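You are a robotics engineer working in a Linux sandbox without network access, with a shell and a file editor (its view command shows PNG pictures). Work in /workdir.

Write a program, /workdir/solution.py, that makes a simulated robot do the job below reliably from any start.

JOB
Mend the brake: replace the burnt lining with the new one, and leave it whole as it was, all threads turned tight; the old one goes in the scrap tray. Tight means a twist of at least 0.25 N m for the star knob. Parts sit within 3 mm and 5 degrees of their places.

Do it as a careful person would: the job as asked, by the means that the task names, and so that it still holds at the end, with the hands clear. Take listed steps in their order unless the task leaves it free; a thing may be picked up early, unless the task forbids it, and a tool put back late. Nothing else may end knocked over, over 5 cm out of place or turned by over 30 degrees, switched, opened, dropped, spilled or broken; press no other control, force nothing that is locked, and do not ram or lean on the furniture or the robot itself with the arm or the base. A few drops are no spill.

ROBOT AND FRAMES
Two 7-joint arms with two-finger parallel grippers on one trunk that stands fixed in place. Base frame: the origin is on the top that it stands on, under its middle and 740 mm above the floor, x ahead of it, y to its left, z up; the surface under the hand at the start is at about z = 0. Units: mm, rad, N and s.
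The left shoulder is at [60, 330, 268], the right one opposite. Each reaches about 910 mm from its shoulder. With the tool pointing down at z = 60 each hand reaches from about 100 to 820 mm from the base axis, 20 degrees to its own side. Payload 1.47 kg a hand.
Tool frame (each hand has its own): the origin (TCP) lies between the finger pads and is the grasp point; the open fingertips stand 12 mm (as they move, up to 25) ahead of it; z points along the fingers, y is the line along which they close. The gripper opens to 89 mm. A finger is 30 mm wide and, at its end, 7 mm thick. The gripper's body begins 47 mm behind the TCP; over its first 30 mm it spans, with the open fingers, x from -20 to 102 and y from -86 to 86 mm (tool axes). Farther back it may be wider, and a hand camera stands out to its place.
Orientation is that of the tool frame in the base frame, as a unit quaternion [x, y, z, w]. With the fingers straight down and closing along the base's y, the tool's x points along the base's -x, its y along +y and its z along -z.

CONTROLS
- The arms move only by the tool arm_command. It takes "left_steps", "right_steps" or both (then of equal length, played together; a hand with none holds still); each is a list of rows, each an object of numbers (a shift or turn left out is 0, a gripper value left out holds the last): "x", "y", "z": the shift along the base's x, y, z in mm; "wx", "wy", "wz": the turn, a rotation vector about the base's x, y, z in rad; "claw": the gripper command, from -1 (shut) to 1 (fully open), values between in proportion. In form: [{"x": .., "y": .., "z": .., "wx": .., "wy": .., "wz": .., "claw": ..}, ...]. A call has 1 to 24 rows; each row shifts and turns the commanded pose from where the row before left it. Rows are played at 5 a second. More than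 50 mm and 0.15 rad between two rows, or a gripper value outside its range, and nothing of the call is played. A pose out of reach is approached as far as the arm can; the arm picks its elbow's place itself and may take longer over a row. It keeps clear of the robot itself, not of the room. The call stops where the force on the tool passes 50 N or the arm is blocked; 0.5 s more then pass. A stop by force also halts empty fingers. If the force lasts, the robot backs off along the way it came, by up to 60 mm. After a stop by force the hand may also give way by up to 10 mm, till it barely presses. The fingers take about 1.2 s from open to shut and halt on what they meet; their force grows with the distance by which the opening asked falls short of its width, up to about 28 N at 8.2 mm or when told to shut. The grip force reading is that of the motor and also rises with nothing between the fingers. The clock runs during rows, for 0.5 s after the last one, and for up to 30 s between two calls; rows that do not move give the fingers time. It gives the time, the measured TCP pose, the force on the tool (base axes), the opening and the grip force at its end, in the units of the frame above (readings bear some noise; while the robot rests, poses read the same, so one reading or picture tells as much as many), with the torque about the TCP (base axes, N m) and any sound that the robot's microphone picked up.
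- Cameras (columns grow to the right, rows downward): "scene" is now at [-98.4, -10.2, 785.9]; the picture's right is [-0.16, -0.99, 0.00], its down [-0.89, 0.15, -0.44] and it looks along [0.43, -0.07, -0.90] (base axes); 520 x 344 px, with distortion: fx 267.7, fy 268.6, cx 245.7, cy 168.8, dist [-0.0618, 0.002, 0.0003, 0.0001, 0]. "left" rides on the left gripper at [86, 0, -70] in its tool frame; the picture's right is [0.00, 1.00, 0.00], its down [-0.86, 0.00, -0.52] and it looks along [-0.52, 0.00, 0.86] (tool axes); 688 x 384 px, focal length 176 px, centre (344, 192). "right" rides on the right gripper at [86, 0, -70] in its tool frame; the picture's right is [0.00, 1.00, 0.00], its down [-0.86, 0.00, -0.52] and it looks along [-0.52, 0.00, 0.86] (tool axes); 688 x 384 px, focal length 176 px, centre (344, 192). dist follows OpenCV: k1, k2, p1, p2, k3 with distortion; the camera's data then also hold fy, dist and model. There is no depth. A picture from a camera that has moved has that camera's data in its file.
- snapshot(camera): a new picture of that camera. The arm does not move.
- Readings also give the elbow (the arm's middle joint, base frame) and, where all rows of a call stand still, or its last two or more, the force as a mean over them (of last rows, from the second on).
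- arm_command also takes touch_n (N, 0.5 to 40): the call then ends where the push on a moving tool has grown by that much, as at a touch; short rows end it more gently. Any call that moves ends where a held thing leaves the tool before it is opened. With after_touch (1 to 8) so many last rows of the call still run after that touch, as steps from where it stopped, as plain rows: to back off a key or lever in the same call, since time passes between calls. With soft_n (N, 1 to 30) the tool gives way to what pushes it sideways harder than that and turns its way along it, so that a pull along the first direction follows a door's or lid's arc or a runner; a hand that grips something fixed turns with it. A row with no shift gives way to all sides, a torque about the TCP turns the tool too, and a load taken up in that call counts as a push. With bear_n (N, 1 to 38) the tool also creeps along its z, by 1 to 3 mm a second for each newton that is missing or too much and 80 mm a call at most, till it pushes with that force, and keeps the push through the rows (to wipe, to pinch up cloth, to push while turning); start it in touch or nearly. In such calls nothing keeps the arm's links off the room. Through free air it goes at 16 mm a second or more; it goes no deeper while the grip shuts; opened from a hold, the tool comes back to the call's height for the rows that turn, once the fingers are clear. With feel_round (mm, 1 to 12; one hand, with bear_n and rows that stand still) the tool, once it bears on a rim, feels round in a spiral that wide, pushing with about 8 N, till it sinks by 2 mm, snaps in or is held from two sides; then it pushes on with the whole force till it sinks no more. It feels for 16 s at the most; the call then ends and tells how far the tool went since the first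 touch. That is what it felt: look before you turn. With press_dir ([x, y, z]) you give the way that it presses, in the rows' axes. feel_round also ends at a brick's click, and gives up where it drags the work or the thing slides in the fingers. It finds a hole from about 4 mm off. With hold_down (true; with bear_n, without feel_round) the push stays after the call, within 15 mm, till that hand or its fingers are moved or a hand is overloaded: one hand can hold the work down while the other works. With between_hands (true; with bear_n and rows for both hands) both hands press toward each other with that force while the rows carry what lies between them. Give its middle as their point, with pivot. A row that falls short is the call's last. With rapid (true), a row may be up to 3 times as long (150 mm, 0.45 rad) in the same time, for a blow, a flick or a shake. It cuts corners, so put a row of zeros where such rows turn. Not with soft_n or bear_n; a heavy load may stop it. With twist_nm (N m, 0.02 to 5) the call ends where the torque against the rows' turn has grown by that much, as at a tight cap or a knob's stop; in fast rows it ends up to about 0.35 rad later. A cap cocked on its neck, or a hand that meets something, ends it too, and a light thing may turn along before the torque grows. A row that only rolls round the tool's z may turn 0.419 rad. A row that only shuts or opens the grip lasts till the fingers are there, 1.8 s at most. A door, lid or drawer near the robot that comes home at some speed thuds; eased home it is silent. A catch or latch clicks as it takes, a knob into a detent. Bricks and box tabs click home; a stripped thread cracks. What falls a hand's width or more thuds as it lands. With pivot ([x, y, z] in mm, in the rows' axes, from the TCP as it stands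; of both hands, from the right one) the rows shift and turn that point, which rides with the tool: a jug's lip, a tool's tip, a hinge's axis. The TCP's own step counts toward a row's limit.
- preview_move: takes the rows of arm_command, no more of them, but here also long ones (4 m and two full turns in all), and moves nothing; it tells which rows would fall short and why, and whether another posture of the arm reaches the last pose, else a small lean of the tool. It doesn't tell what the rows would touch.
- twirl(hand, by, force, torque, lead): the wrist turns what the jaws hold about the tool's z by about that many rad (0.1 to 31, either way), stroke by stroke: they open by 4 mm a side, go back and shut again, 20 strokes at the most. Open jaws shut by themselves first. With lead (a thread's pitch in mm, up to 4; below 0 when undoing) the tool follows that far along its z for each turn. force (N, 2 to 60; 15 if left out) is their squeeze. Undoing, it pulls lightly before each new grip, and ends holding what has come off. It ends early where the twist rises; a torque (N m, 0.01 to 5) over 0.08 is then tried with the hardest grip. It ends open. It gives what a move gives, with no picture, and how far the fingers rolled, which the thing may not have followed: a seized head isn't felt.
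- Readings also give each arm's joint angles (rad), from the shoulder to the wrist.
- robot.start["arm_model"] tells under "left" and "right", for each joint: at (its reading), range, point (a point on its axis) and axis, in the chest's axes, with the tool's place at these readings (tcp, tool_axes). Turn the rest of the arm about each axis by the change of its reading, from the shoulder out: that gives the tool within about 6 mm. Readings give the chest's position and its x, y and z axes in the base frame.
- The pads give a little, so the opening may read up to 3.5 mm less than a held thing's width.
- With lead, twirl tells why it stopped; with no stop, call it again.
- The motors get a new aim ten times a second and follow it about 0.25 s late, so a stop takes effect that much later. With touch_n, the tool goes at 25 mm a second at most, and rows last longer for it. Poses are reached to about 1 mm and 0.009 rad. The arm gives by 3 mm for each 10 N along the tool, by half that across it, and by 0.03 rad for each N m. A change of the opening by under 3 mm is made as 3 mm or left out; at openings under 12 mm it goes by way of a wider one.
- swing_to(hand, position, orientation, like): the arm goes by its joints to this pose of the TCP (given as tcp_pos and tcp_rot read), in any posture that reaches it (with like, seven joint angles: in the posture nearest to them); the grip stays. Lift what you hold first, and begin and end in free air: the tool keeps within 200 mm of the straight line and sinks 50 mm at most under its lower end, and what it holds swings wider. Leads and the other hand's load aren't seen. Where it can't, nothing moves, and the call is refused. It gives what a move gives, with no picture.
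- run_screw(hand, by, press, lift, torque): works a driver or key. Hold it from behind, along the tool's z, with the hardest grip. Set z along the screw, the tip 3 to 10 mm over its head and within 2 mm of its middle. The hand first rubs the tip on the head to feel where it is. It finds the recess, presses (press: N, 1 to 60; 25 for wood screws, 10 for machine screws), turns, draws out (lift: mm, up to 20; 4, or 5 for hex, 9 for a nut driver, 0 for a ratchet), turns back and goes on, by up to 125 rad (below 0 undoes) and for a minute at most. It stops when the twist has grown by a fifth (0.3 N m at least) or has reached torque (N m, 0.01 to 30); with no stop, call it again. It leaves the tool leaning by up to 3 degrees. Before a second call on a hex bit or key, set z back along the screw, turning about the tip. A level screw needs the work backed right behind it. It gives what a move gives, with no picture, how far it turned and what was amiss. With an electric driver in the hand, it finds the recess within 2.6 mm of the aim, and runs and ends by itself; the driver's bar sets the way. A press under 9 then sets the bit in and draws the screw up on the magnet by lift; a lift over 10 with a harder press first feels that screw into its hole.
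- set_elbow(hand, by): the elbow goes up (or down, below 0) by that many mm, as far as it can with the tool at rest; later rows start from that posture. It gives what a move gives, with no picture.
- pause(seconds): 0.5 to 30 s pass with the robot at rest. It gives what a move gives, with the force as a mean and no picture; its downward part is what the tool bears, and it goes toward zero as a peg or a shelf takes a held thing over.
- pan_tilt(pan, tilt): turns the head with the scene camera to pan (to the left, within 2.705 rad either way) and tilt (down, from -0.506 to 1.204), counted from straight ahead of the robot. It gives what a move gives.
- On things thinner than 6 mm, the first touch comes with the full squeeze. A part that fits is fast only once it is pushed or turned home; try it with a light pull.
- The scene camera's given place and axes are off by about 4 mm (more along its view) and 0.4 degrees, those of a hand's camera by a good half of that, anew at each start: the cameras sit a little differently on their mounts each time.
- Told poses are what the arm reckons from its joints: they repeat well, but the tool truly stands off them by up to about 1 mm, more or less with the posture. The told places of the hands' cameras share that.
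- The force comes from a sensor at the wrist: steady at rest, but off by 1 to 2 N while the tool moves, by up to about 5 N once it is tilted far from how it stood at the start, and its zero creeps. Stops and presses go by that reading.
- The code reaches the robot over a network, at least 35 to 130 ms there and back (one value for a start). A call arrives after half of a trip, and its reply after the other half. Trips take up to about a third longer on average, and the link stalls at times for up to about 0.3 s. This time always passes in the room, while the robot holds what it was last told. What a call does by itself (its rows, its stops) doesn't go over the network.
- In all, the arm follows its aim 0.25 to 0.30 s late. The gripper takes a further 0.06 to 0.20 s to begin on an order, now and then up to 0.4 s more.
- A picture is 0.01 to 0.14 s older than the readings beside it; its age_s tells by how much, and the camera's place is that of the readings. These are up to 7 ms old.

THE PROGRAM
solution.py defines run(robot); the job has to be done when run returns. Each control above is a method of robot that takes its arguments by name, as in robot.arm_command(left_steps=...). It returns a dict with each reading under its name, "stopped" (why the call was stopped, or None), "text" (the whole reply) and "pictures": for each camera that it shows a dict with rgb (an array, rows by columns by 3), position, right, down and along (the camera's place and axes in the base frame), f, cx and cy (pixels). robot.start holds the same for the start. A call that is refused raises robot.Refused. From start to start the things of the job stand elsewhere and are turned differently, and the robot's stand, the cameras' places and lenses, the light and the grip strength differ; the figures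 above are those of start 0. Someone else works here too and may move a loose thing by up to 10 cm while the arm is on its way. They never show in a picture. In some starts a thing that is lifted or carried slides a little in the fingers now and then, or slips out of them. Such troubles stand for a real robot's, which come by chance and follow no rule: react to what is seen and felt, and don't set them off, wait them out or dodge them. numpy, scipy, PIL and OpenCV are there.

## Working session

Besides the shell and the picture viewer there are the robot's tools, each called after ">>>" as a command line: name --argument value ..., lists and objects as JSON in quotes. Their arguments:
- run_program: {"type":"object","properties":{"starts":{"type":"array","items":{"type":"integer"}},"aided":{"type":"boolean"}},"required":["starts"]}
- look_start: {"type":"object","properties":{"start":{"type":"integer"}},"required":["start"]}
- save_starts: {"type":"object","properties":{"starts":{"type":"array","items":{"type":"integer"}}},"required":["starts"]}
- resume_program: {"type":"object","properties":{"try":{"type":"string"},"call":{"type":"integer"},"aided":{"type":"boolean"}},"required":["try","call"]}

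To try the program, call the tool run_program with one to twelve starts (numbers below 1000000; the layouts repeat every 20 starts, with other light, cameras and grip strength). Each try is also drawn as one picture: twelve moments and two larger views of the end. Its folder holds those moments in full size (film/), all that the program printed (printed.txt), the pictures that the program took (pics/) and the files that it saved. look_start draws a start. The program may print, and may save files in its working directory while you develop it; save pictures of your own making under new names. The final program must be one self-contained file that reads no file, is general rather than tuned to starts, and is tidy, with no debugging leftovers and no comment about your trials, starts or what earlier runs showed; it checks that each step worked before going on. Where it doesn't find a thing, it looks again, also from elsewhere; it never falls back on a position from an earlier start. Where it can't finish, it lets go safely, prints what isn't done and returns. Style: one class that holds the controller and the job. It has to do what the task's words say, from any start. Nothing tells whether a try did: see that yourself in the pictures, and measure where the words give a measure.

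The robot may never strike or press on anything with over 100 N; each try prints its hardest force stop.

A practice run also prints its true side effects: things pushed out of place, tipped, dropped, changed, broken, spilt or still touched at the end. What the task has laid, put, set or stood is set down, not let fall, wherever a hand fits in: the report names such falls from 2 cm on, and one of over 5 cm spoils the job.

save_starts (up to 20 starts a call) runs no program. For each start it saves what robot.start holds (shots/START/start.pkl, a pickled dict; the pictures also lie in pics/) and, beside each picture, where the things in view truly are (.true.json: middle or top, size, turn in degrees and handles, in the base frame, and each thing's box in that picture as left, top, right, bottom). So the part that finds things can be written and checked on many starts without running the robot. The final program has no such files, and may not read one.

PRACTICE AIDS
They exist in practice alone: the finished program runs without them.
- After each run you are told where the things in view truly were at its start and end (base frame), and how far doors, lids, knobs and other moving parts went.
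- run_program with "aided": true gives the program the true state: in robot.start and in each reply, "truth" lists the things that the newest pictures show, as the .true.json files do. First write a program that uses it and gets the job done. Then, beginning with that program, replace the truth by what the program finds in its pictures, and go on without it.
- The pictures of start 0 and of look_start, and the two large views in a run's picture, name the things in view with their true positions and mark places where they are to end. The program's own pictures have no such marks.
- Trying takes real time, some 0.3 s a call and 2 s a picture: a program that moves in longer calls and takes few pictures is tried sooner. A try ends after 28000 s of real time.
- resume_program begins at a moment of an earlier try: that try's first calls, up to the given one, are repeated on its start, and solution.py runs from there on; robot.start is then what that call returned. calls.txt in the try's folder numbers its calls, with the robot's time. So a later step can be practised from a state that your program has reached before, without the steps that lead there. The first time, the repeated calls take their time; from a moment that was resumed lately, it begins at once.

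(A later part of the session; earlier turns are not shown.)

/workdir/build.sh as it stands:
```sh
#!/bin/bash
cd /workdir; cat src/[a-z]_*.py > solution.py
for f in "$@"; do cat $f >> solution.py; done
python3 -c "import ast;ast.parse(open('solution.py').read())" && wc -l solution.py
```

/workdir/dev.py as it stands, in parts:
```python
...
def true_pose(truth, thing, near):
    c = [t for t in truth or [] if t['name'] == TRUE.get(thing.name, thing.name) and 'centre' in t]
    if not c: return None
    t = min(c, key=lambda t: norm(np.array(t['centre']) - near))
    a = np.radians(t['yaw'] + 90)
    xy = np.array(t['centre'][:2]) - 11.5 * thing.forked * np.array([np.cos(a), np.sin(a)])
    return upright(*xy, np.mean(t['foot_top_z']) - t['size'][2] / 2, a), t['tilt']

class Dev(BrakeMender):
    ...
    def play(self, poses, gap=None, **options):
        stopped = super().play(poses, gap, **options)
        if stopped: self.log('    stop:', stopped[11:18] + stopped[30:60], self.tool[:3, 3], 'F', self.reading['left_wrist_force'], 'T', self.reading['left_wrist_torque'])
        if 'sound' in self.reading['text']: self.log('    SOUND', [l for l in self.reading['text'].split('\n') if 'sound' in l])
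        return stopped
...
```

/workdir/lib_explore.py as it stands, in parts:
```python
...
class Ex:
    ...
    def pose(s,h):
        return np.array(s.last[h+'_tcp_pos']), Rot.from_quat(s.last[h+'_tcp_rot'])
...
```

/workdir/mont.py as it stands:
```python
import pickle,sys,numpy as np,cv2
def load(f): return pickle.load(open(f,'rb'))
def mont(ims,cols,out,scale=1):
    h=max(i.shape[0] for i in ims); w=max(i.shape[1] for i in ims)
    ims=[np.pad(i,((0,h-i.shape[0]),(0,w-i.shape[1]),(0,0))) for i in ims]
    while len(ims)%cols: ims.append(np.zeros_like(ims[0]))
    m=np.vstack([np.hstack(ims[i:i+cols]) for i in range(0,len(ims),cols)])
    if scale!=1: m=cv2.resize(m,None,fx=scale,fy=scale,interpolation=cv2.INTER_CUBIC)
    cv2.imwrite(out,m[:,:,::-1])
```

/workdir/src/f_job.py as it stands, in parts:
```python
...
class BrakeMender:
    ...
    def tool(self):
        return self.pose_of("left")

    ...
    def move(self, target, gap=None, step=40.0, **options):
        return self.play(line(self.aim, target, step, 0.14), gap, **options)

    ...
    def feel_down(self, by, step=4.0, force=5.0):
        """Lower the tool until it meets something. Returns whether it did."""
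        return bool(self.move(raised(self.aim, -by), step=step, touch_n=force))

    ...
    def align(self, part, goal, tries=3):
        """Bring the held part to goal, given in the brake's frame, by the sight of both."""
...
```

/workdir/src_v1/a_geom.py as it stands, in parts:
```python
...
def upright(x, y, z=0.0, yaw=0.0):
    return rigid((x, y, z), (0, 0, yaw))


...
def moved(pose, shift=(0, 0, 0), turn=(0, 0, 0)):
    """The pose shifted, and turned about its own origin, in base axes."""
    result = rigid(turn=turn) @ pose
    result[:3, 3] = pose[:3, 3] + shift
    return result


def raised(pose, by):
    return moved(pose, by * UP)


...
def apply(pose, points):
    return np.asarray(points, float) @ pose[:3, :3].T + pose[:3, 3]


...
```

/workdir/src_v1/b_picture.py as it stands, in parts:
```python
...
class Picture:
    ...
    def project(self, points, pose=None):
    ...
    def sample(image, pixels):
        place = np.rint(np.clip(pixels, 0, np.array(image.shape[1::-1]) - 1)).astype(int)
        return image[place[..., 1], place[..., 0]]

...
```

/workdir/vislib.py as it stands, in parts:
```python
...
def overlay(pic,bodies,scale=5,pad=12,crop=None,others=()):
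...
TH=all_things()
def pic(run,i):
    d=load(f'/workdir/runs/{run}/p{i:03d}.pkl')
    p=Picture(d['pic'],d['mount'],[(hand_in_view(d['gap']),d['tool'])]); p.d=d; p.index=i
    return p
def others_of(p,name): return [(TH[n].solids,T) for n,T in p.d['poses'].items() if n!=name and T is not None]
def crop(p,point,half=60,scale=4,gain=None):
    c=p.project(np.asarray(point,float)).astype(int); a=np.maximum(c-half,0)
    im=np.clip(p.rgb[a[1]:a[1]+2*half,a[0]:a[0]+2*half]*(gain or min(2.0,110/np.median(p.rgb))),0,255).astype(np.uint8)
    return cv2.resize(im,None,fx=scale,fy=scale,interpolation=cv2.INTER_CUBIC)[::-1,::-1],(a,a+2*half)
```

```bash
cd /workdir; cat > show.sh <<'E'
#!/bin/bash
grep -v "choose\|stop: row" runs/$1*/printed.txt | sed 's/ *\] q=0.00 s=[-0-9.]*//; s/  */ /g; s/ tilt 0$//; s/ yaw//; s/ tilt 0.0//' | cut -c1-150
E
chmod +x show.sh; ./show.sh 017 | head -118
```

```text
 3.1 UNWIND
 13.8 SEARCH brake
 13.8 sighting brake [1, 2, 3] q=0.50 s=0.0 [309.6 47.9 -0. ] -0.1
[ 0.01 0.04 -0.05 0.07 -0.03] [ 0.36 -1.85 -4.02] [-0.16 0.17 0.09]
[-0.01 0.01 -0.05 0.05 -0.03 0.02] [ 0.33 -2.07 -4.22] [-0.21 0.18 0.1 ]
 51.3 calibrate brake [4, 5, 6, 7, 8] q=0.75 s=0.0 [309.5 49.2 -0. ] -0.3
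 51.3 SEARCH scrap tray
 51.3 sighting scrap tray [1, 2, 3] q=0.54 s=0.0 [ 268.1 -125.3 -0. ] 58.8 | err [ 0.1 2.7 -0. ] -0.2
 66.7 confirm scrap tray [9, 10] q=0.80 s=0.0 [ 267.1 -129.1 -0.1] 58.8 | err [-0.9 -1.1 -0.1] -0.2
 66.7 SEARCH new lining
 66.7 sighting new lining [1, 2, 3] q=0.93 s=0.0 [219.8 126.1 -0. ] 39.7 | err [-0.4 -0.5 -0. ] -0.3
 78.1 confirm new lining [11, 12] q=0.88 s=0.4 [220.2 125.6 -0. ] 40.3 | err [ 0.1 -1. -0. ] 0.3
 78.1 TAKE star knob
 86.7 confirm star knob [13] q=0.88 s=0.3 [309. 49. 107.] 0.5 | err [-1. -1. -0.] 0.5
 272.6 PARK star knob
 275.3 gauge star knob [14] q=0.24 s=0.2 [332.4 181.6 44.4] 145.0 tilt 0.1 | err [0.4 0.6 1.4] 0.0
 275.3 slid? star knob [14] q=0.48 s=-0.1 [331.8 179.1 41.3] 145.7 tilt 0.9 | err [-0.2 -1.9 -1.7] 0.7
 280.4 down star knob [ [332.2 181.2 -0.8] 154.3 tilt 0.1 | err [-0.8 -2.8 -1.3] 0.3 tilt 1 F [-0.5, -0.4, 1.0] T [0.0, -0.05, 0.0]
 282.7 confirm star knob [15] q=0.81 s=-0.0 [332.4 183. 0. ] 154.3 | err [-0.6 -1. 0. ] 0.3
 282.7 TAKE spring plate
 290.0 confirm spring plate [16] q=0.76 s=-0.0 [310. 48.9 75. ] -2.7 | err [-0. -1.1 -0. ] 0.0
 298.7 PARK spring plate
 301.2 gauge spring plate [17] q=0.74 s=0.1 [192.2 28.2 44.7] -3.3 | err [ 0.2 -0.8 -0.3] 0.0
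 305.5 down spring plate [ [191.6 28.6 0.7] -2.9 | err [-0.4 -1.4 0.7] -0.0 tilt 0 F [-0.2, -0.2, -1.7] T [0.0, -0.04, 0.0]
 307.7 confirm spring plate [18] q=0.77 s=0.0 [191.3 29.4 -0. ] -1.7 | err [ 0.3 -0.6 -0. ] -0.0
 307.7 TAKE upper lining
 312.1 confirm upper lining [19] q=0.82 s=-0.0 [310.1 49.2 64. ] -0.3 | err [-0.4 -0.8 -0. ] -0.3
 321.3 PARK upper lining
 324.4 gauge upper lining [20] q=0.85 s=0.0 [430.8 173. 45.3] 45.6 tilt 0.3 | err [-0.1 -0.8 -0.2] 0.6
 328.6 down upper lining [ [430.6 174.5 -0.2] 44.9 tilt 0.2 | err [-0.2 -0.5 -0.2] 0.9 tilt 0 F [-0.7, 0.0, 0.5] T [-0.03, -0.05, 0.01]
 330.7 confirm upper lining [21] q=0.86 s=0.2 [431.3 174. -0. ] 44.3 | err [-0.4 -1. -0. ] 0.3
 330.7 TAKE brake disc
 334.3 confirm brake disc [22] q=0.88 s=0.1 [310.1 49.3 51. ] 0.6 | err [ 0.1 -0.7 -0. ] 0.6
 343.9 PARK brake disc
 347.0 gauge brake disc [23] q=0.86 s=0.1 [383.7 266.4 44.7] 0.1 tilt 0.1 | err [-0.3 -0.6 -0.3] 0.1
 351.2 down brake disc [ [384.1 265.7 -0.4] 0.6 | err [ 0.1 -1.3 -0.4] -0.4 tilt 0 F [-0.4, -0.2, 0.8] T [0.01, -0.02, 0.0]
 353.2 confirm brake disc [24] q=0.90 s=0.1 [384.3 265.5 -0. ] 0.0 | err [ 0.3 -1.5 -0. ] -1.0
 353.2 TAKE burnt lining
 356.6 confirm burnt lining [25] q=0.56 s=0.2 [310.1 49.2 40. ] -0.7 | err [ 0.6 -0.8 -0. ] -0.7
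 366.8 SCRAP burnt lining
 369.6 confirm scrap tray [26] q=0.89 s=-0.0 [ 267.4 -129.3 -0. ] 58.7 | err [-0.6 -1.3 -0. ] -0.3
 369.6 gauge burnt lining [27] q=0.80 s=0.3 [ 257. -123.2 68.9] -30.5 tilt 0.5 | err [-0. -1. -0.1] -0.5
 374.2 down burnt lining [ [ 257.4 -123.3 4.5] -31.1 tilt 0.3 | err [ 0.3 -0.2 0.5] -0.1 tilt 0 F [-0.1, 0.1, 0.0] T [-0.03, 0.0, 0.01]
 376.4 confirm burnt lining [28] q=0.85 s=-0.3 [ 257.4 -123.6 3.9] -31.2 | err [ 0.2 -0.5 -0.1] -0.2
 376.4 TAKE new lining
 376.4 UNWIND
 389.5 confirm new lining [29] q=0.81 s=0.4 [219.6 125.9 -0. ] 40.0 | err [-0.5 -0.7 -0. ] 0.0
 396.7 THREAD_ON new lining
 399.9 gauge new lining [30] q=0.73 s=0.2 [310.3 47.5 130.6] -1.1 tilt 0.2 | err [-0.2 -0.7 -0.4] -0.1
 399.9 base brake [30] q=0.71 s=0.0 [309.3 49.1 -0. ] -0.3
 402.5 aligned new lining [ [308.7 48.4 123. ] -0.3 tilt 0.2 | err [ 0.2 -0.6 -0. ] -0.3 tilt 0 F [-0.3, -0.4, -0.4] T [0.02, -0.04, 0.0]
 405.6 gauge new lining [31] q=0.66 s=0.2 [309.2 48.4 75.2] 0.2 tilt 0.1 | err [-0.3 -1.6 0.2] 0.2
 405.6 base brake [31] q=0.72 s=-0.0 [309.6 49.1 -0. ] -0.3
 408.2 aligned new lining [ [309.2 48.6 75.3] -0.3 tilt 0.2 | err [-0.3 -1.6 -0.2] 0.7 tilt 0 F [-0.2, -0.3, -0.5] T [0.01, -0.03, 0.02]
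 411.6 down new lining [ [309.4 48.7 48.7] -0.3 tilt 0.2 | err [-0.1 -1.5 -0.3] 0.7 tilt 0 F [-0.4, -0.4, -0.5] T [0.05, -0.05, 0.02]
 413.7 confirm new lining [32] q=0.71 s=0.2 [309.3 49.5 40. ] -1.0 | err [-0.2 -0.7 -0. ] 0.0
 413.7 TAKE brake disc
 417.7 confirm brake disc [33] q=0.92 s=0.1 [384.3 265.7 -0. ] 1.3 | err [ 0.3 -1.3 -0. ] 0.3
 424.9 THREAD_ON brake disc
 429.3 gauge brake disc [34] q=0.66 s=0.4 [310.1 47.9 131.7] -92.0 tilt 0.1 | err [ 0.1 -1.1 0.7] -1.0
 429.3 base brake [34] q=0.77 s=-0.0 [309.3 48.9 -0. ] -0.3
 430.3 aligned brake disc [ [309.2 48.9 122.6] -90.6 tilt 0.1 | err [ 0.2 -1.1 -0.4] -0.6 tilt 0 F [0.3, -0.5, -1.6] T [0.05, 0.04, 0.01]
 433.2 gauge brake disc [35] q=0.74 s=0.3 [308.8 48.9 74.5] -88.4 tilt 0.1 | err [-0.2 -2.1 0.5] 1.6
 433.2 base brake [35] q=0.48 s=0.0 [309.3 49.1 -0. ] -0.3
 435.8 aligned brake disc [ [309.1 49. 74.1] -90.2 tilt 0.4 | err [ 0.1 -2. 0.1] 0.8 tilt 0 F [-0.2, -0.5, -1.6] T [0.04, -0.02, 0.01]
 438.2 down brake disc [ [309.9 48.9 61.5] -90.2 tilt 0.4 | err [-0.1 -1.1 -0. ] 0.8 tilt 0 F [0.8, -2.0, -2.3] T [0.02, -0.05, 0.04]
 439.5 gauge brake disc [36] q=0.76 s=0.4 [309.1 49.1 74.4] -90.9 tilt 0.4 | err [ 0.1 -1.9 0.4] 0.1
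 439.5 base brake [36] q=0.47 s=0.0 [309.2 49.2 -0. ] -0.3
 439.5 aligned brake disc [ [309.1 49.1 74.4] -90.9 tilt 0.4 | err [ 0.1 -1.9 0.4] 0.1 tilt 0 F [-0.1, -0.6, -1.8] T [0.06, -0.02, 0.03]
 442.2 down brake disc [ [309.1 48.1 61.3] -90.9 tilt 0.4 | err [-0.9 -1.9 -0.2] 0.1 tilt 1 F [0.2, -1.7, -1.7] T [0.05, -0.07, 0.03]
 443.6 gauge brake disc [37] q=0.79 s=0.4 [309.4 49.2 74.8] -91.7 tilt 0.6 | err [ 0.4 -1.8 -0.2] 0.3
 443.6 base brake [37] q=0.47 s=0.0 [309.4 49.1 -0. ] -0.3
 444.6 aligned brake disc [ [308.5 49.3 74.7] -90.0 tilt 0.5 | err [ 0.5 -1.7 0.2] 0.0 tilt 1 F [-0.3, -0.5, -1.6] T [0.04, -0.03, 0.03]
 446.6 down brake disc [ [309.6 48.5 63.8] -90.0 tilt 0.6 | err [-0.4 -1.5 0.3] 0.0 tilt 1 F [3.4, -1.4, -2.6] T [0.02, -0.08, 0.02]
 447.8 gauge brake disc [38] q=0.81 s=0.4 [308.2 49.5 75.2] -90.4 tilt 0.5 | err [ 0.2 -1.5 -0.3] -0.4 tilt 1
 447.8 base brake [38] q=0.46 s=0.0 [309.3 49.2 -0. ] -0.3
 448.8 aligned brake disc [ [308.9 50.4 74.8] -90.4 tilt 0.4 | err [-0.1 -1.6 0.3] -0.4 tilt 1 F [-0.3, -0.6, -1.6] T [0.06, -0.03, 0.01]
 451.3 down brake disc [ [309.5 49.1 61.7] -90.4 tilt 0.1 | err [-0.5 -0.9 -0.3] -0.4 tilt 0 F [0.6, -3.9, -1.3] T [-0.01, -0.04, 0.06]
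 452.7 gauge brake disc [39] q=0.78 s=0.4 [308.8 50.5 74. ] -89.3 tilt 0.2 | err [-0.2 -1.5 -0. ] 0.7
 452.7 base brake [39] q=0.54 s=-0.0 [309.4 49.1 -0. ] -0.3
 454.6 aligned brake disc [ [309.6 48.2 74.9] -90.3 tilt 0.4 | err [-0.4 -1.8 0.4] 0.7 tilt 1 F [0.0, -0.7, -1.2] T [0.07, -0.01, 0.01]
 456.3 down brake disc [ [309.4 48.4 68. ] -90.3 tilt 0.4 | err [-0.6 -1.6 -0.5] 0.7 tilt 1 F [-0.2, -0.4, -1.6] T [0.05, -0.03, 0.02]
 457.3 gauge brake disc [40] q=0.74 s=0.4 [309.7 48.3 75.5] -90.4 tilt 0.4 | err [-0.3 -1.7 0. ] 0.6 tilt 1
 457.3 base brake [40] q=0.49 s=0.0 [309.4 49.1 -0. ] -0.3
 459.0 aligned brake disc [ [310.5 49.2 74. ] -90.4 tilt 0.1 | err [ 0.5 -1.8 -0. ] 0.6 tilt 0 F [-0.1, -0.6, -1.4] T [0.06, -0.02, 0.01]
 460.8 down brake disc [ [310.4 49.2 68.5] -90.4 tilt 0.2 | err [ 0.4 -1.8 -0. ] 0.6 tilt 0 F [-0.1, -0.6, -1.4] T [0.06, -0.03, 0.01]
Trying again: the brake disc does not go down to its seat.
 464.5 TAKE_STOCK brake disc
 470.5 confirm spring plate [41, 42] q=0.78 s=-0.2 [190.4 29.5 0. ] -0.7 | err [-0.6 -0.5 0. ] -0.0
 470.5 confirm star knob [41, 42] q=0.80 s=0.2 [332.9 182.2 -0. ] 155.0 | err [-0.1 -1.8 -0. ] 1.0
 470.5 PARK brake disc
 474.0 gauge brake disc [43] q=0.92 s=0.5 [324.2 276.8 44.6] 3.8 tilt 0.1 | err [ 0.2 -0.2 0.1] -0.2 tilt 1
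 478.1 down brake disc [ [325.8 278.1 0.5] 4.6 tilt 0.1 | err [-0.2 -0.9 -0. ] -0.4 tilt 0 F [-0.1, -0.5, -1.5] T [0.05, -0.04, 0.01]
 480.3 TAKE_STOCK brake disc
 487.2 confirm brake disc [44, 45] q=0.85 s=0.3 [325.5 277.6 -0. ] 4.0 | err [-0.5 -1.4 -0. ] -1.0
 487.2 confirm upper lining [44, 45] q=0.82 s=0.2 [430.5 173.9 -0. ] 43.3 | err [-1.2 -1.2 -0. ] -0.7
 487.2 confirm star knob [44, 45] q=0.30 s=0.0 [332.2 182.6 -0. ] 153.3 | err [-0.8 -1.4 -0. ] -0.7
 487.2 SEARCH star knob
 487.2 sighting star knob [44, 45] q=0.41 s=-0.0 [330.1 175.3 22.3] -16.2 tilt 79.6 | err [-2.9 -8.7 22.3] -16.0
 487.2 sighting star knob [44, 45] q=0.37 s=-0.0 [363.4 179.4 21.4] 49.1 tilt 85.1 | err [30.4 -4.6 21.4] -2.0
 500.3 confirm star knob [46, 47] q=0.27 s=-0.0 [337. 175.2 22. ] -12.1 tilt 79.9 | err [ 4. -8.8 22. ] -11.8
 514.5 sighting star knob [48, 49, 50] q=0.82 s=0.0 [332.2 182.6 -0. ] -0.4 | err [-0.8 -1.4 -0. ] -0.1
 523.7 confirm star knob [51, 52] q=0.67 s=0.2 [332.5 182.7 -0. ] -0.1 | err [-0.5 -1.3 -0. ] 0.2
 523.7 TAKE brake disc
 527.0 confirm brake disc [53] q=0.89 s=0.1 [325.7 277.9 -0. ] 5.1 | err [-0.3 -1.1 -0. ] 0.1
 534.4 THREAD_ON brake disc
 538.9 gauge brake disc [54] q=0.75 s=0.3 [308.7 48.9 131.4] -91.3 tilt 0.3 | err [-0.3 -1.1 -0.6] -0.3
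 538.9 base brake [54] q=0.79 s=-0.0 [309.2 49. -0. ] -0.3
 539.9 aligned brake disc [ [309.1 49. 122.9] -90.8 tilt 0.3 | err [ 0.1 -1. -0.1] -0.8 tilt 0 F [-0.1, -0.7, -1.6] T [0.09, -0.04, 0.03]
 543.0 gauge brake disc [55] q=0.75 s=0.1 [309.1 48.3 74.7] -88.8 tilt 0.2 | err [ 0.1 -1.7 -0.3] 1.2
 543.0 base brake [55] q=0.48 s=0.0 [309.3 49.1 -0. ] -0.3
 545.5 aligned brake disc [ [308.6 48.6 74.3] -90.4 tilt 0.3 | err [-0.4 -1.4 -0.2] 1.6 tilt 0 F [0.0, -0.7, -1.6] T [0.07, -0.02, 0.02]
 547.3 down brake disc [ [309.2 48.9 68. ] -90.4 tilt 0.3 | err [ 0.2 -1.1 -0.5] 1.6 tilt 0 F [-0.1, -0.5, -1.5] T [0.06, -0.03, 0.0]
 548.3 gauge brake disc [56] q=0.74 s=0.1 [309.1 48.5 74.9] -90.3 tilt 0.3 | err [ 0.1 -1.5 -0.1] 1.7
 548.3 base brake [56] q=0.48 s=0.0 [309.4 49.1 -0. ] -0.3
 550.8 aligned brake disc [ [309.7 49.8 75. ] -90.4 tilt 0.4 | err [-0.3 -1.2 -0.5] 1.6 tilt 0 F [-0.2, -0.6, -1.9] T [0.07, -0.04, 0.0]
 553.2 down brake disc [ [309.5 48.8 60.7] -90.5 tilt 0.2 | err [-0.5 -1.2 -0.3] 1.5 tilt 0 F [-0.6, -0.6, -1.0] T [0.06, -0.06, 0.01]
 554.6 gauge brake disc [57] q=0.74 s=0.0 [309.4 49.7 74.2] -90.1 tilt 0.2 | err [ 0.4 -1.3 -0.8] 1.9
```

```bash
cd /workdir; cat > tmp/w6.py <<'E'
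from vislib import *
R='017_start4'
ims=[]
for i,n,m in ((35,'brake disc','brake'),(31,'new lining','brake'),(14,'star knob',None),(170,'star knob',None),(171,'star knob',None),(13,'star knob',None)):
    p=pic(R,i); th=TH[n]
    T=p.d['poses'][n]
    im,c=crop(p,apply(T,[0,0,th.height/2]),55,4)
    b=[(th.solids,T)]+([(TH[m].solids,p.d['poses'][m])] if m else [])
    ims.append(overlay(p,b,4,crop=c,others=[o for o in others_of(p,n) if not m or o[0] is not TH[m].solids]))
    if 'knob' in n: print(i,np.percentile(p.sample(p.tints,p.project(apply(T,th.face))),[10,50,90],axis=0).T.round(2).tolist())
mont(ims,3,'tmp/a.png')
E
python3 tmp/w6.py; grep -n "" runs/017_start4/calls.txt | sed -n '/ 43[0-9]\./p'
```

```text
14 [[-0.23, -0.22, -0.2], [0.33, 0.35, 0.37], [-0.44, 0.07, 0.24]]
170 [[-0.21, -0.19, -0.18], [0.3, 0.31, 0.32], [-0.13, -0.01, 0.09]]
171 [[-0.21, -0.2, -0.18], [0.34, 0.35, 0.36], [-0.35, -0.14, 0.06]]
13 [[-0.24, -0.2, -0.17], [0.28, 0.34, 0.38], [-1.25, -0.92, -0.63]]
225:225 430.3 s arm_command
226:226 433.2 s arm_command
227:227 433.3 s snapshot
228:228 434.2 s arm_command
229:229 435.0 s arm_command
230:230 435.8 s arm_command
231:231 438.2 s arm_command
232:232 439.5 s arm_command
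233:233 439.6 s snapshot
```

View /workdir/tmp/a.png

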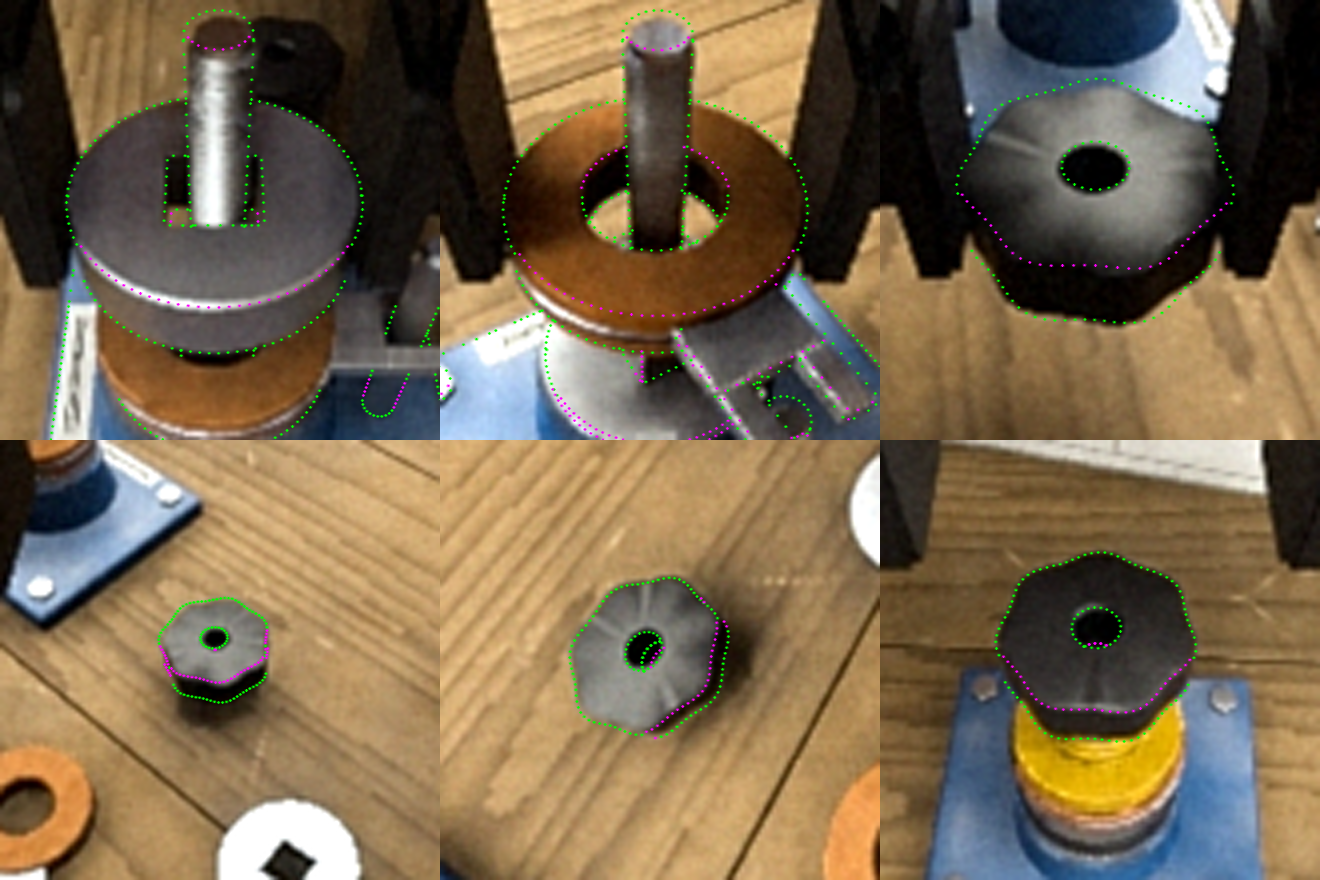

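```bash
cd /workdir; cat > resume.py <<'E'
"""usage: resume.py RUN PIC  -> prints a restore(d) function with that picture's state"""
import sys,glob,pickle,numpy as np
d=pickle.load(open(glob.glob(f'/workdir/runs/{sys.argv[1]}*')[0]+f'/p{int(sys.argv[2]):03d}.pkl','rb'))
L=lambda a: None if a is None else np.round(a,5).tolist()
print(f'''

def restore(robot):
    d = Dev(robot)
    d.mount = np.array({L(d['mount'])})
    poses = {({n:L(T) for n,T in d['poses'].items()})}
    for t in d.things:
        t.pose = None if poses[t.name] is None else np.array(poses[t.name])
        if t.name == {d['held']!r}: d.held, d.grip = t, np.array({L(d['grip'])})
    d.clutter[300:] = 270
    return d
''')
E
python3 resume.py 017 35 > tmp/st.py
cat > tmp/x1.py <<'E'
def run(robot):
    d = restore(robot); part = d.disc
    d.align(part, upright(0, 0, 75, -np.pi / 2))
    home = d.aim
    def tr():
        t = true_pose(d.reading.get('truth'), part, part.pose[:3, 3])
        return f"z {part.pose[2,3]:.1f} xy {part.pose[:2,3]} F {d.reading['left_wrist_force']}"
    for method in 'touch', 'soft', 'bear':
        for x, y, a in (0, 0, 0), (1.5, 0, 0), (-1.5, 0, 0), (0, 1.5, 0), (0, -2.2, 0), (0, 0, 4), (0, 0, -5), (-1, -1, 3):
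            d.move(moved(home, (x, y, 0), (0, 0, np.radians(a))))
            d.move(moved(home, (x, y, 0), (0, 0, np.radians(a))))
            off = d.tool[:3, 3] - home[:3, 3]; t0 = d.reading['clock']
            if method == 'touch':
                d.feel_down(24, step=2, force=14)
            elif method == 'soft':
                d.move(raised(d.aim, -24), step=2, touch_n=14, soft_n=1.5)
            else:
                d.feel_down(8, step=2, force=4)
                d.play([d.aim] * 14, bear_n=8, soft_n=1.5)
            print(method, (x, y, a), off, tr(), round(d.reading['clock'] - t0, 1))
            d.aim = d.tool
            d.move(raised(d.aim, 75 - part.pose[2, 3]), step=4)
        d.align(part, upright(0, 0, 75, -np.pi / 2)); home = d.aim
E
./build.sh dev.py tmp/st.py tmp/x1.py
```

```text
1352 solution.py
```

>>> resume_program --try "017_start4" --call 227 --aided true

```text
start 4: the program ran to its end; ended at 589 s after 114 calls; force stops 0; side effects: rb rotor is still touched; picture: runs/018_start4/film.png
truly, at the start (base frame, mm): lining middle [229.0, 134.0, 6.0], turned -50.0 degrees; brake disc middle [310.0, 50.0, 58.0], turned -90.0 degrees; lining middle [322.0, 50.0, 69.0], turned -90.0 degrees; spring plate middle [310.0, 50.0, 91.0], turned -90.0 degrees; star knob middle [310.0, 50.0, 119.0], turned -90.0 degrees; burnt lining middle [322.0, 50.0, 46.0], turned -90.0 degrees; scrap top [268.0, -128.0, 4.0], turned -121.0 degrees; brake leaflet middle [593.0, 32.0, 133.0], turned -101.0 degrees; scrap tray middle [268.0, -128.0, 13.0], turned -121.0 degrees
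truly, at the end (base frame, mm): lining middle [321.0, 50.0, 46.0], turned -91.0 degrees; brake disc middle [309.0, 49.0, 84.0], turned 179.0 degrees; lining middle [440.0, 183.0, 6.0], turned -46.0 degrees; spring plate middle [191.0, 30.0, 16.0], turned -89.0 degrees; star knob middle [333.0, 184.0, 12.0], turned 64.0 degrees; burnt lining middle [267.0, -129.0, 10.0], turned -121.0 degrees; scrap top [268.0, -128.0, 4.0], turned -121.0 degrees; scrap tray middle [268.0, -128.0, 13.0], turned -121.0 degrees; brake leaflet middle [593.0, 32.0, 133.0], turned -101.0 degrees
, -1.7] T [0.03, -0.03, 0.01]
soft (-1, -1, 3) [-1.22 -1.36 -0.08] z 63.0 xy [309.68  47.48] F [-0.2, -1.2, -1.7] 2.7
 523.8   gauge brake disc [3] q=0.49 s=-0.0 [309.9  47.6  75.4] yaw -90.8 tilt 0.3 | err [-0.1 -1.4 -1.6] -1.8 tilt 9
 523.8   slid? brake disc [3] q=0.81 s=0.1 [309.8  49.7  75.6] yaw -93.5 tilt 9.9 | err [-0.2  0.7 -1.4] -4.5 tilt 9
 523.8   base brake [3] q=0.49 s=0.0 [309.4  49.1  -0. ] yaw -0.3 tilt 0.0
 525.4   aligned brake disc [] q=0.00 s=0.0 [309.4  49.4  75.1] yaw -90.3 tilt 0.0 | err [ 0.4 -0.6 -1.4] -4.3 tilt 1 F [0.0, -0.6, -1.4] T [0.08, -0.02, 0.01]
bear (0, 0, 0) [-0.08  0.16  0.19] z 66.9 xy [310.22  49.28] F [-0.5, 2.3, 6.8] 4.8
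 536.0     stop: row 4 (the force on the tool changed  [309.6  52.7  91.9] F [-0.4, -0.7, -1.5] T [0.08, -0.06, 0.03]
bear (1.5, 0, 0) [ 1.22 -0.64 -2.41] z 66.7 xy [310.16  49.24] F [-1.9, 3.1, 8.8] 4.9
 540.5     stop: l short [308.1  53.2  95.3] F [-0.2, -0.5, -1.8] T [0.05, -0.03, 0.02]
bear (-1.5, 0, 0) [-0.88  0.66  0.49] z 66.8 xy [309.7   48.48] F [1.2, 1.5, 6.1] 4.7
 551.2     stop: row 4 (the force on the tool changed  [308.2  53.5  92.7] F [-0.6, -2.4, -0.7] T [0.01, -0.05, 0.0]
bear (0, 1.5, 0) [-0.58  1.86 -1.81] z 66.1 xy [310.18  49.09] F [-0.3, -0.8, 6.2] 5.1
 555.7     stop: l short [307.5  53.6  96.5] F [0.0, -0.5, -1.7] T [0.07, -0.01, 0.01]
 559.0     stop: row 4 (the force on the tool changed  [309.4  50.2  94. ] F [-0.1, -0.6, -1.6] T [0.07, -0.03, 0.02]
bear (0, -2.2, 0) [ 0.72 -3.04  0.49] z 67.1 xy [310.41  47.17] F [-1.0, 0.3, 5.5] 5.1
 566.6     stop: row 4 (the force on the tool changed  [308.1  52.   92.9] F [0.5, -3.1, -0.7] T [0.02, -0.05, 0.0]
bear (0, 0, 4) [-1.28  0.56 -2.11] z 66.7 xy [309.74  48.2 ] F [-0.4, 1.1, 7.2] 5.0
bear (0, 0, -5) [-0.68  0.06 -2.11] z 61.4 xy [309.71  49.17] F [-1.7, 1.7, 5.3] 4.7
 582.5     stop: row 4 (the force on the tool changed  [308.5  51.5  91.9] F [0.6, -0.5, -0.3] T [0.05, -0.07, 0.03]
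bear (-1, -1, 3) [-1.28 -0.54 -2.21] z 66.5 xy [309.67  48.12] F [0.1, 2.1, 6.6] 5.2
 587.1   gauge brake disc [4] q=0.48 s=0.1 [308.2  47.1  71.3] yaw -83.4 tilt 0.4 | err [ 0.2 -0.9 -1.7] 0.6 tilt 7
 587.1   slid? brake disc [4] q=0.65 s=-0.0 [308.1  49.3  70.6] yaw -83.1 tilt 8.1 | err [ 0.1  1.3 -2.4] 0.9 tilt 7
 587.1   base brake [4] q=0.68 s=0.0 [309.3  49.2  -0. ] yaw -0.3 tilt 0.0
 589.5   aligned brake disc [] q=0.00 s=0.0 [309.1  49.3  74.5] yaw -90.5 tilt 0.2 | err [ 0.1  0.3 -2.5] 0.5 tilt 1 F [0.2, -0.6, -1.2] T [0.06, -0.01, 0.03]
```

```bash
cd /workdir; ./show.sh 018 | head -30
```

```text
 433.3 gauge brake disc [1] q=0.76 s=0.4 [308.8 48.8 74.5] -88.7 | err [-0.2 -2.2 -0. ] 1.3
 433.3 base brake [1] q=0.52 s=0.0 [309.4 49. -0. ] -0.3
 435.1 aligned brake disc [ [309.6 48.8 75.2] -90.2 | err [-0.4 -2.2 0.2] 0.8 tilt 0 F [-0.2, -0.5, -1.4] T [0.04, -0.04, 0.01]
touch (0, 0, 0) [ 0.47 -0.26 0.36] z 61.1 xy [309.6 48.65] F [0.0, -1.2, -0.7] 2.8
touch (1.5, 0, 0) [ 1.17 0.34 -0.24] z 61.6 xy [309.68 48.72] F [-2.2, -1.1, -0.2] 2.7
touch (-1.5, 0, 0) [-0.93 0.44 -0.04] z 61.7 xy [309.5 48.64] F [2.5, -2.2, -1.1] 2.8
touch (0, 1.5, 0) [-0.73 1.84 -0.54] z 61.6 xy [309.61 48.74] F [0.8, -4.4, -2.0] 2.9
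touch (0, -2.2, 0) [-1.03 -0.16 -0.14] z 61.1 xy [309.45 48.79] F [1.5, -0.3, -1.2] 2.8
touch (0, 0, 4) [-0.63 -0.46 -0.14] z 61.1 xy [309.82 48.44] F [1.9, -1.7, -1.0] 2.8
touch (0, 0, -5) [-0.83 0.24 0.46] z 69.0 xy [308.5 49.04] F [0.9, -0.2, -0.1] 2.1
touch (-1, -1, 3) [-1.63 -0.66 -0.54] z 61.3 xy [309.53 48.13] F [3.8, -1.0, -2.5] 2.8
 480.0 gauge brake disc [2] q=0.61 s=-0.1 [308.4 48.7 74.6] -88.2 tilt 0.2 | err [ 0.4 -1.3 -0.4] -0.2 tilt 4
 480.0 base brake [2] q=0.49 s=0.0 [309.4 49. -0. ] -0.3
 481.0 aligned brake disc [ [309.4 48.8 75.1] -90.2 tilt 0.1 | err [-0.6 -1.2 -0.4] -0.2 tilt 4 F [-0.1, -0.6, -1.6] T [0.07, -0.02, 0.01]
soft (0, 0, 0) [-0.72 -0.06 -0.28] z 60.8 xy [309.48 48.69] F [-0.2, -0.6, -1.5] 2.8
soft (1.5, 0, 0) [ 1.28 0.14 -0.18] z 61.3 xy [310.12 48.74] F [-0.4, -1.3, -1.7] 2.9
soft (-1.5, 0, 0) [-1.42 0.24 0.02] z 61.2 xy [309.53 48.64] F [1.0, -0.5, -1.8] 2.3
soft (0, 1.5, 0) [-0.02 1.14 0.12] z 61.7 xy [310.08 48.74] F [-0.2, -1.4, -1.6] 2.7
soft (0, -2.2, 0) [ 0.38 -2.76 -0.18] z 68.2 xy [310.51 47.21] F [0.0, -0.7, -1.6] 2.1
soft (0, 0, 4) [ 0.38 -0.46 0.12] z 65.7 xy [310.08 47.17] F [0.0, -1.6, -1.6] 2.4
soft (0, 0, -5) [-0.22 0.34 0.02] z 66.4 xy [309.83 46.88] F [0.0, -1.2, -1.0] 2.2
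soft (-1, -1, 3) [-1.22 -1.36 -0.08] z 63.0 xy [309.68 47.48] F [-0.2, -1.2, -1.7] 2.7
 523.8 gauge brake disc [3] q=0.49 s=-0.0 [309.9 47.6 75.4] -90.8 tilt 0.3 | err [-0.1 -1.4 -1.6] -1.8 tilt 9
 523.8 slid? brake disc [3] q=0.81 s=0.1 [309.8 49.7 75.6] -93.5 tilt 9.9 | err [-0.2 0.7 -1.4] -4.5 tilt 9
 523.8 base brake [3] q=0.49 s=0.0 [309.4 49.1 -0. ] -0.3
 525.4 aligned brake disc [ [309.4 49.4 75.1] -90.3 | err [ 0.4 -0.6 -1.4] -4.3 tilt 1 F [0.0, -0.6, -1.4] T [0.08, -0.02, 0.01]
bear (0, 0, 0) [-0.08 0.16 0.19] z 66.9 xy [310.22 49.28] F [-0.5, 2.3, 6.8] 4.8
bear (1.5, 0, 0) [ 1.22 -0.64 -2.41] z 66.7 xy [310.16 49.24] F [-1.9, 3.1, 8.8] 4.9
 540.5 stop: l short [308.1 53.2 95.3] F [-0.2, -0.5, -1.8] T [0.05, -0.03, 0.02]
bear (-1.5, 0, 0) [-0.88 0.66 0.49] z 66.8 xy [309.7 48.48] F [1.2, 1.5, 6.1] 4.7
```

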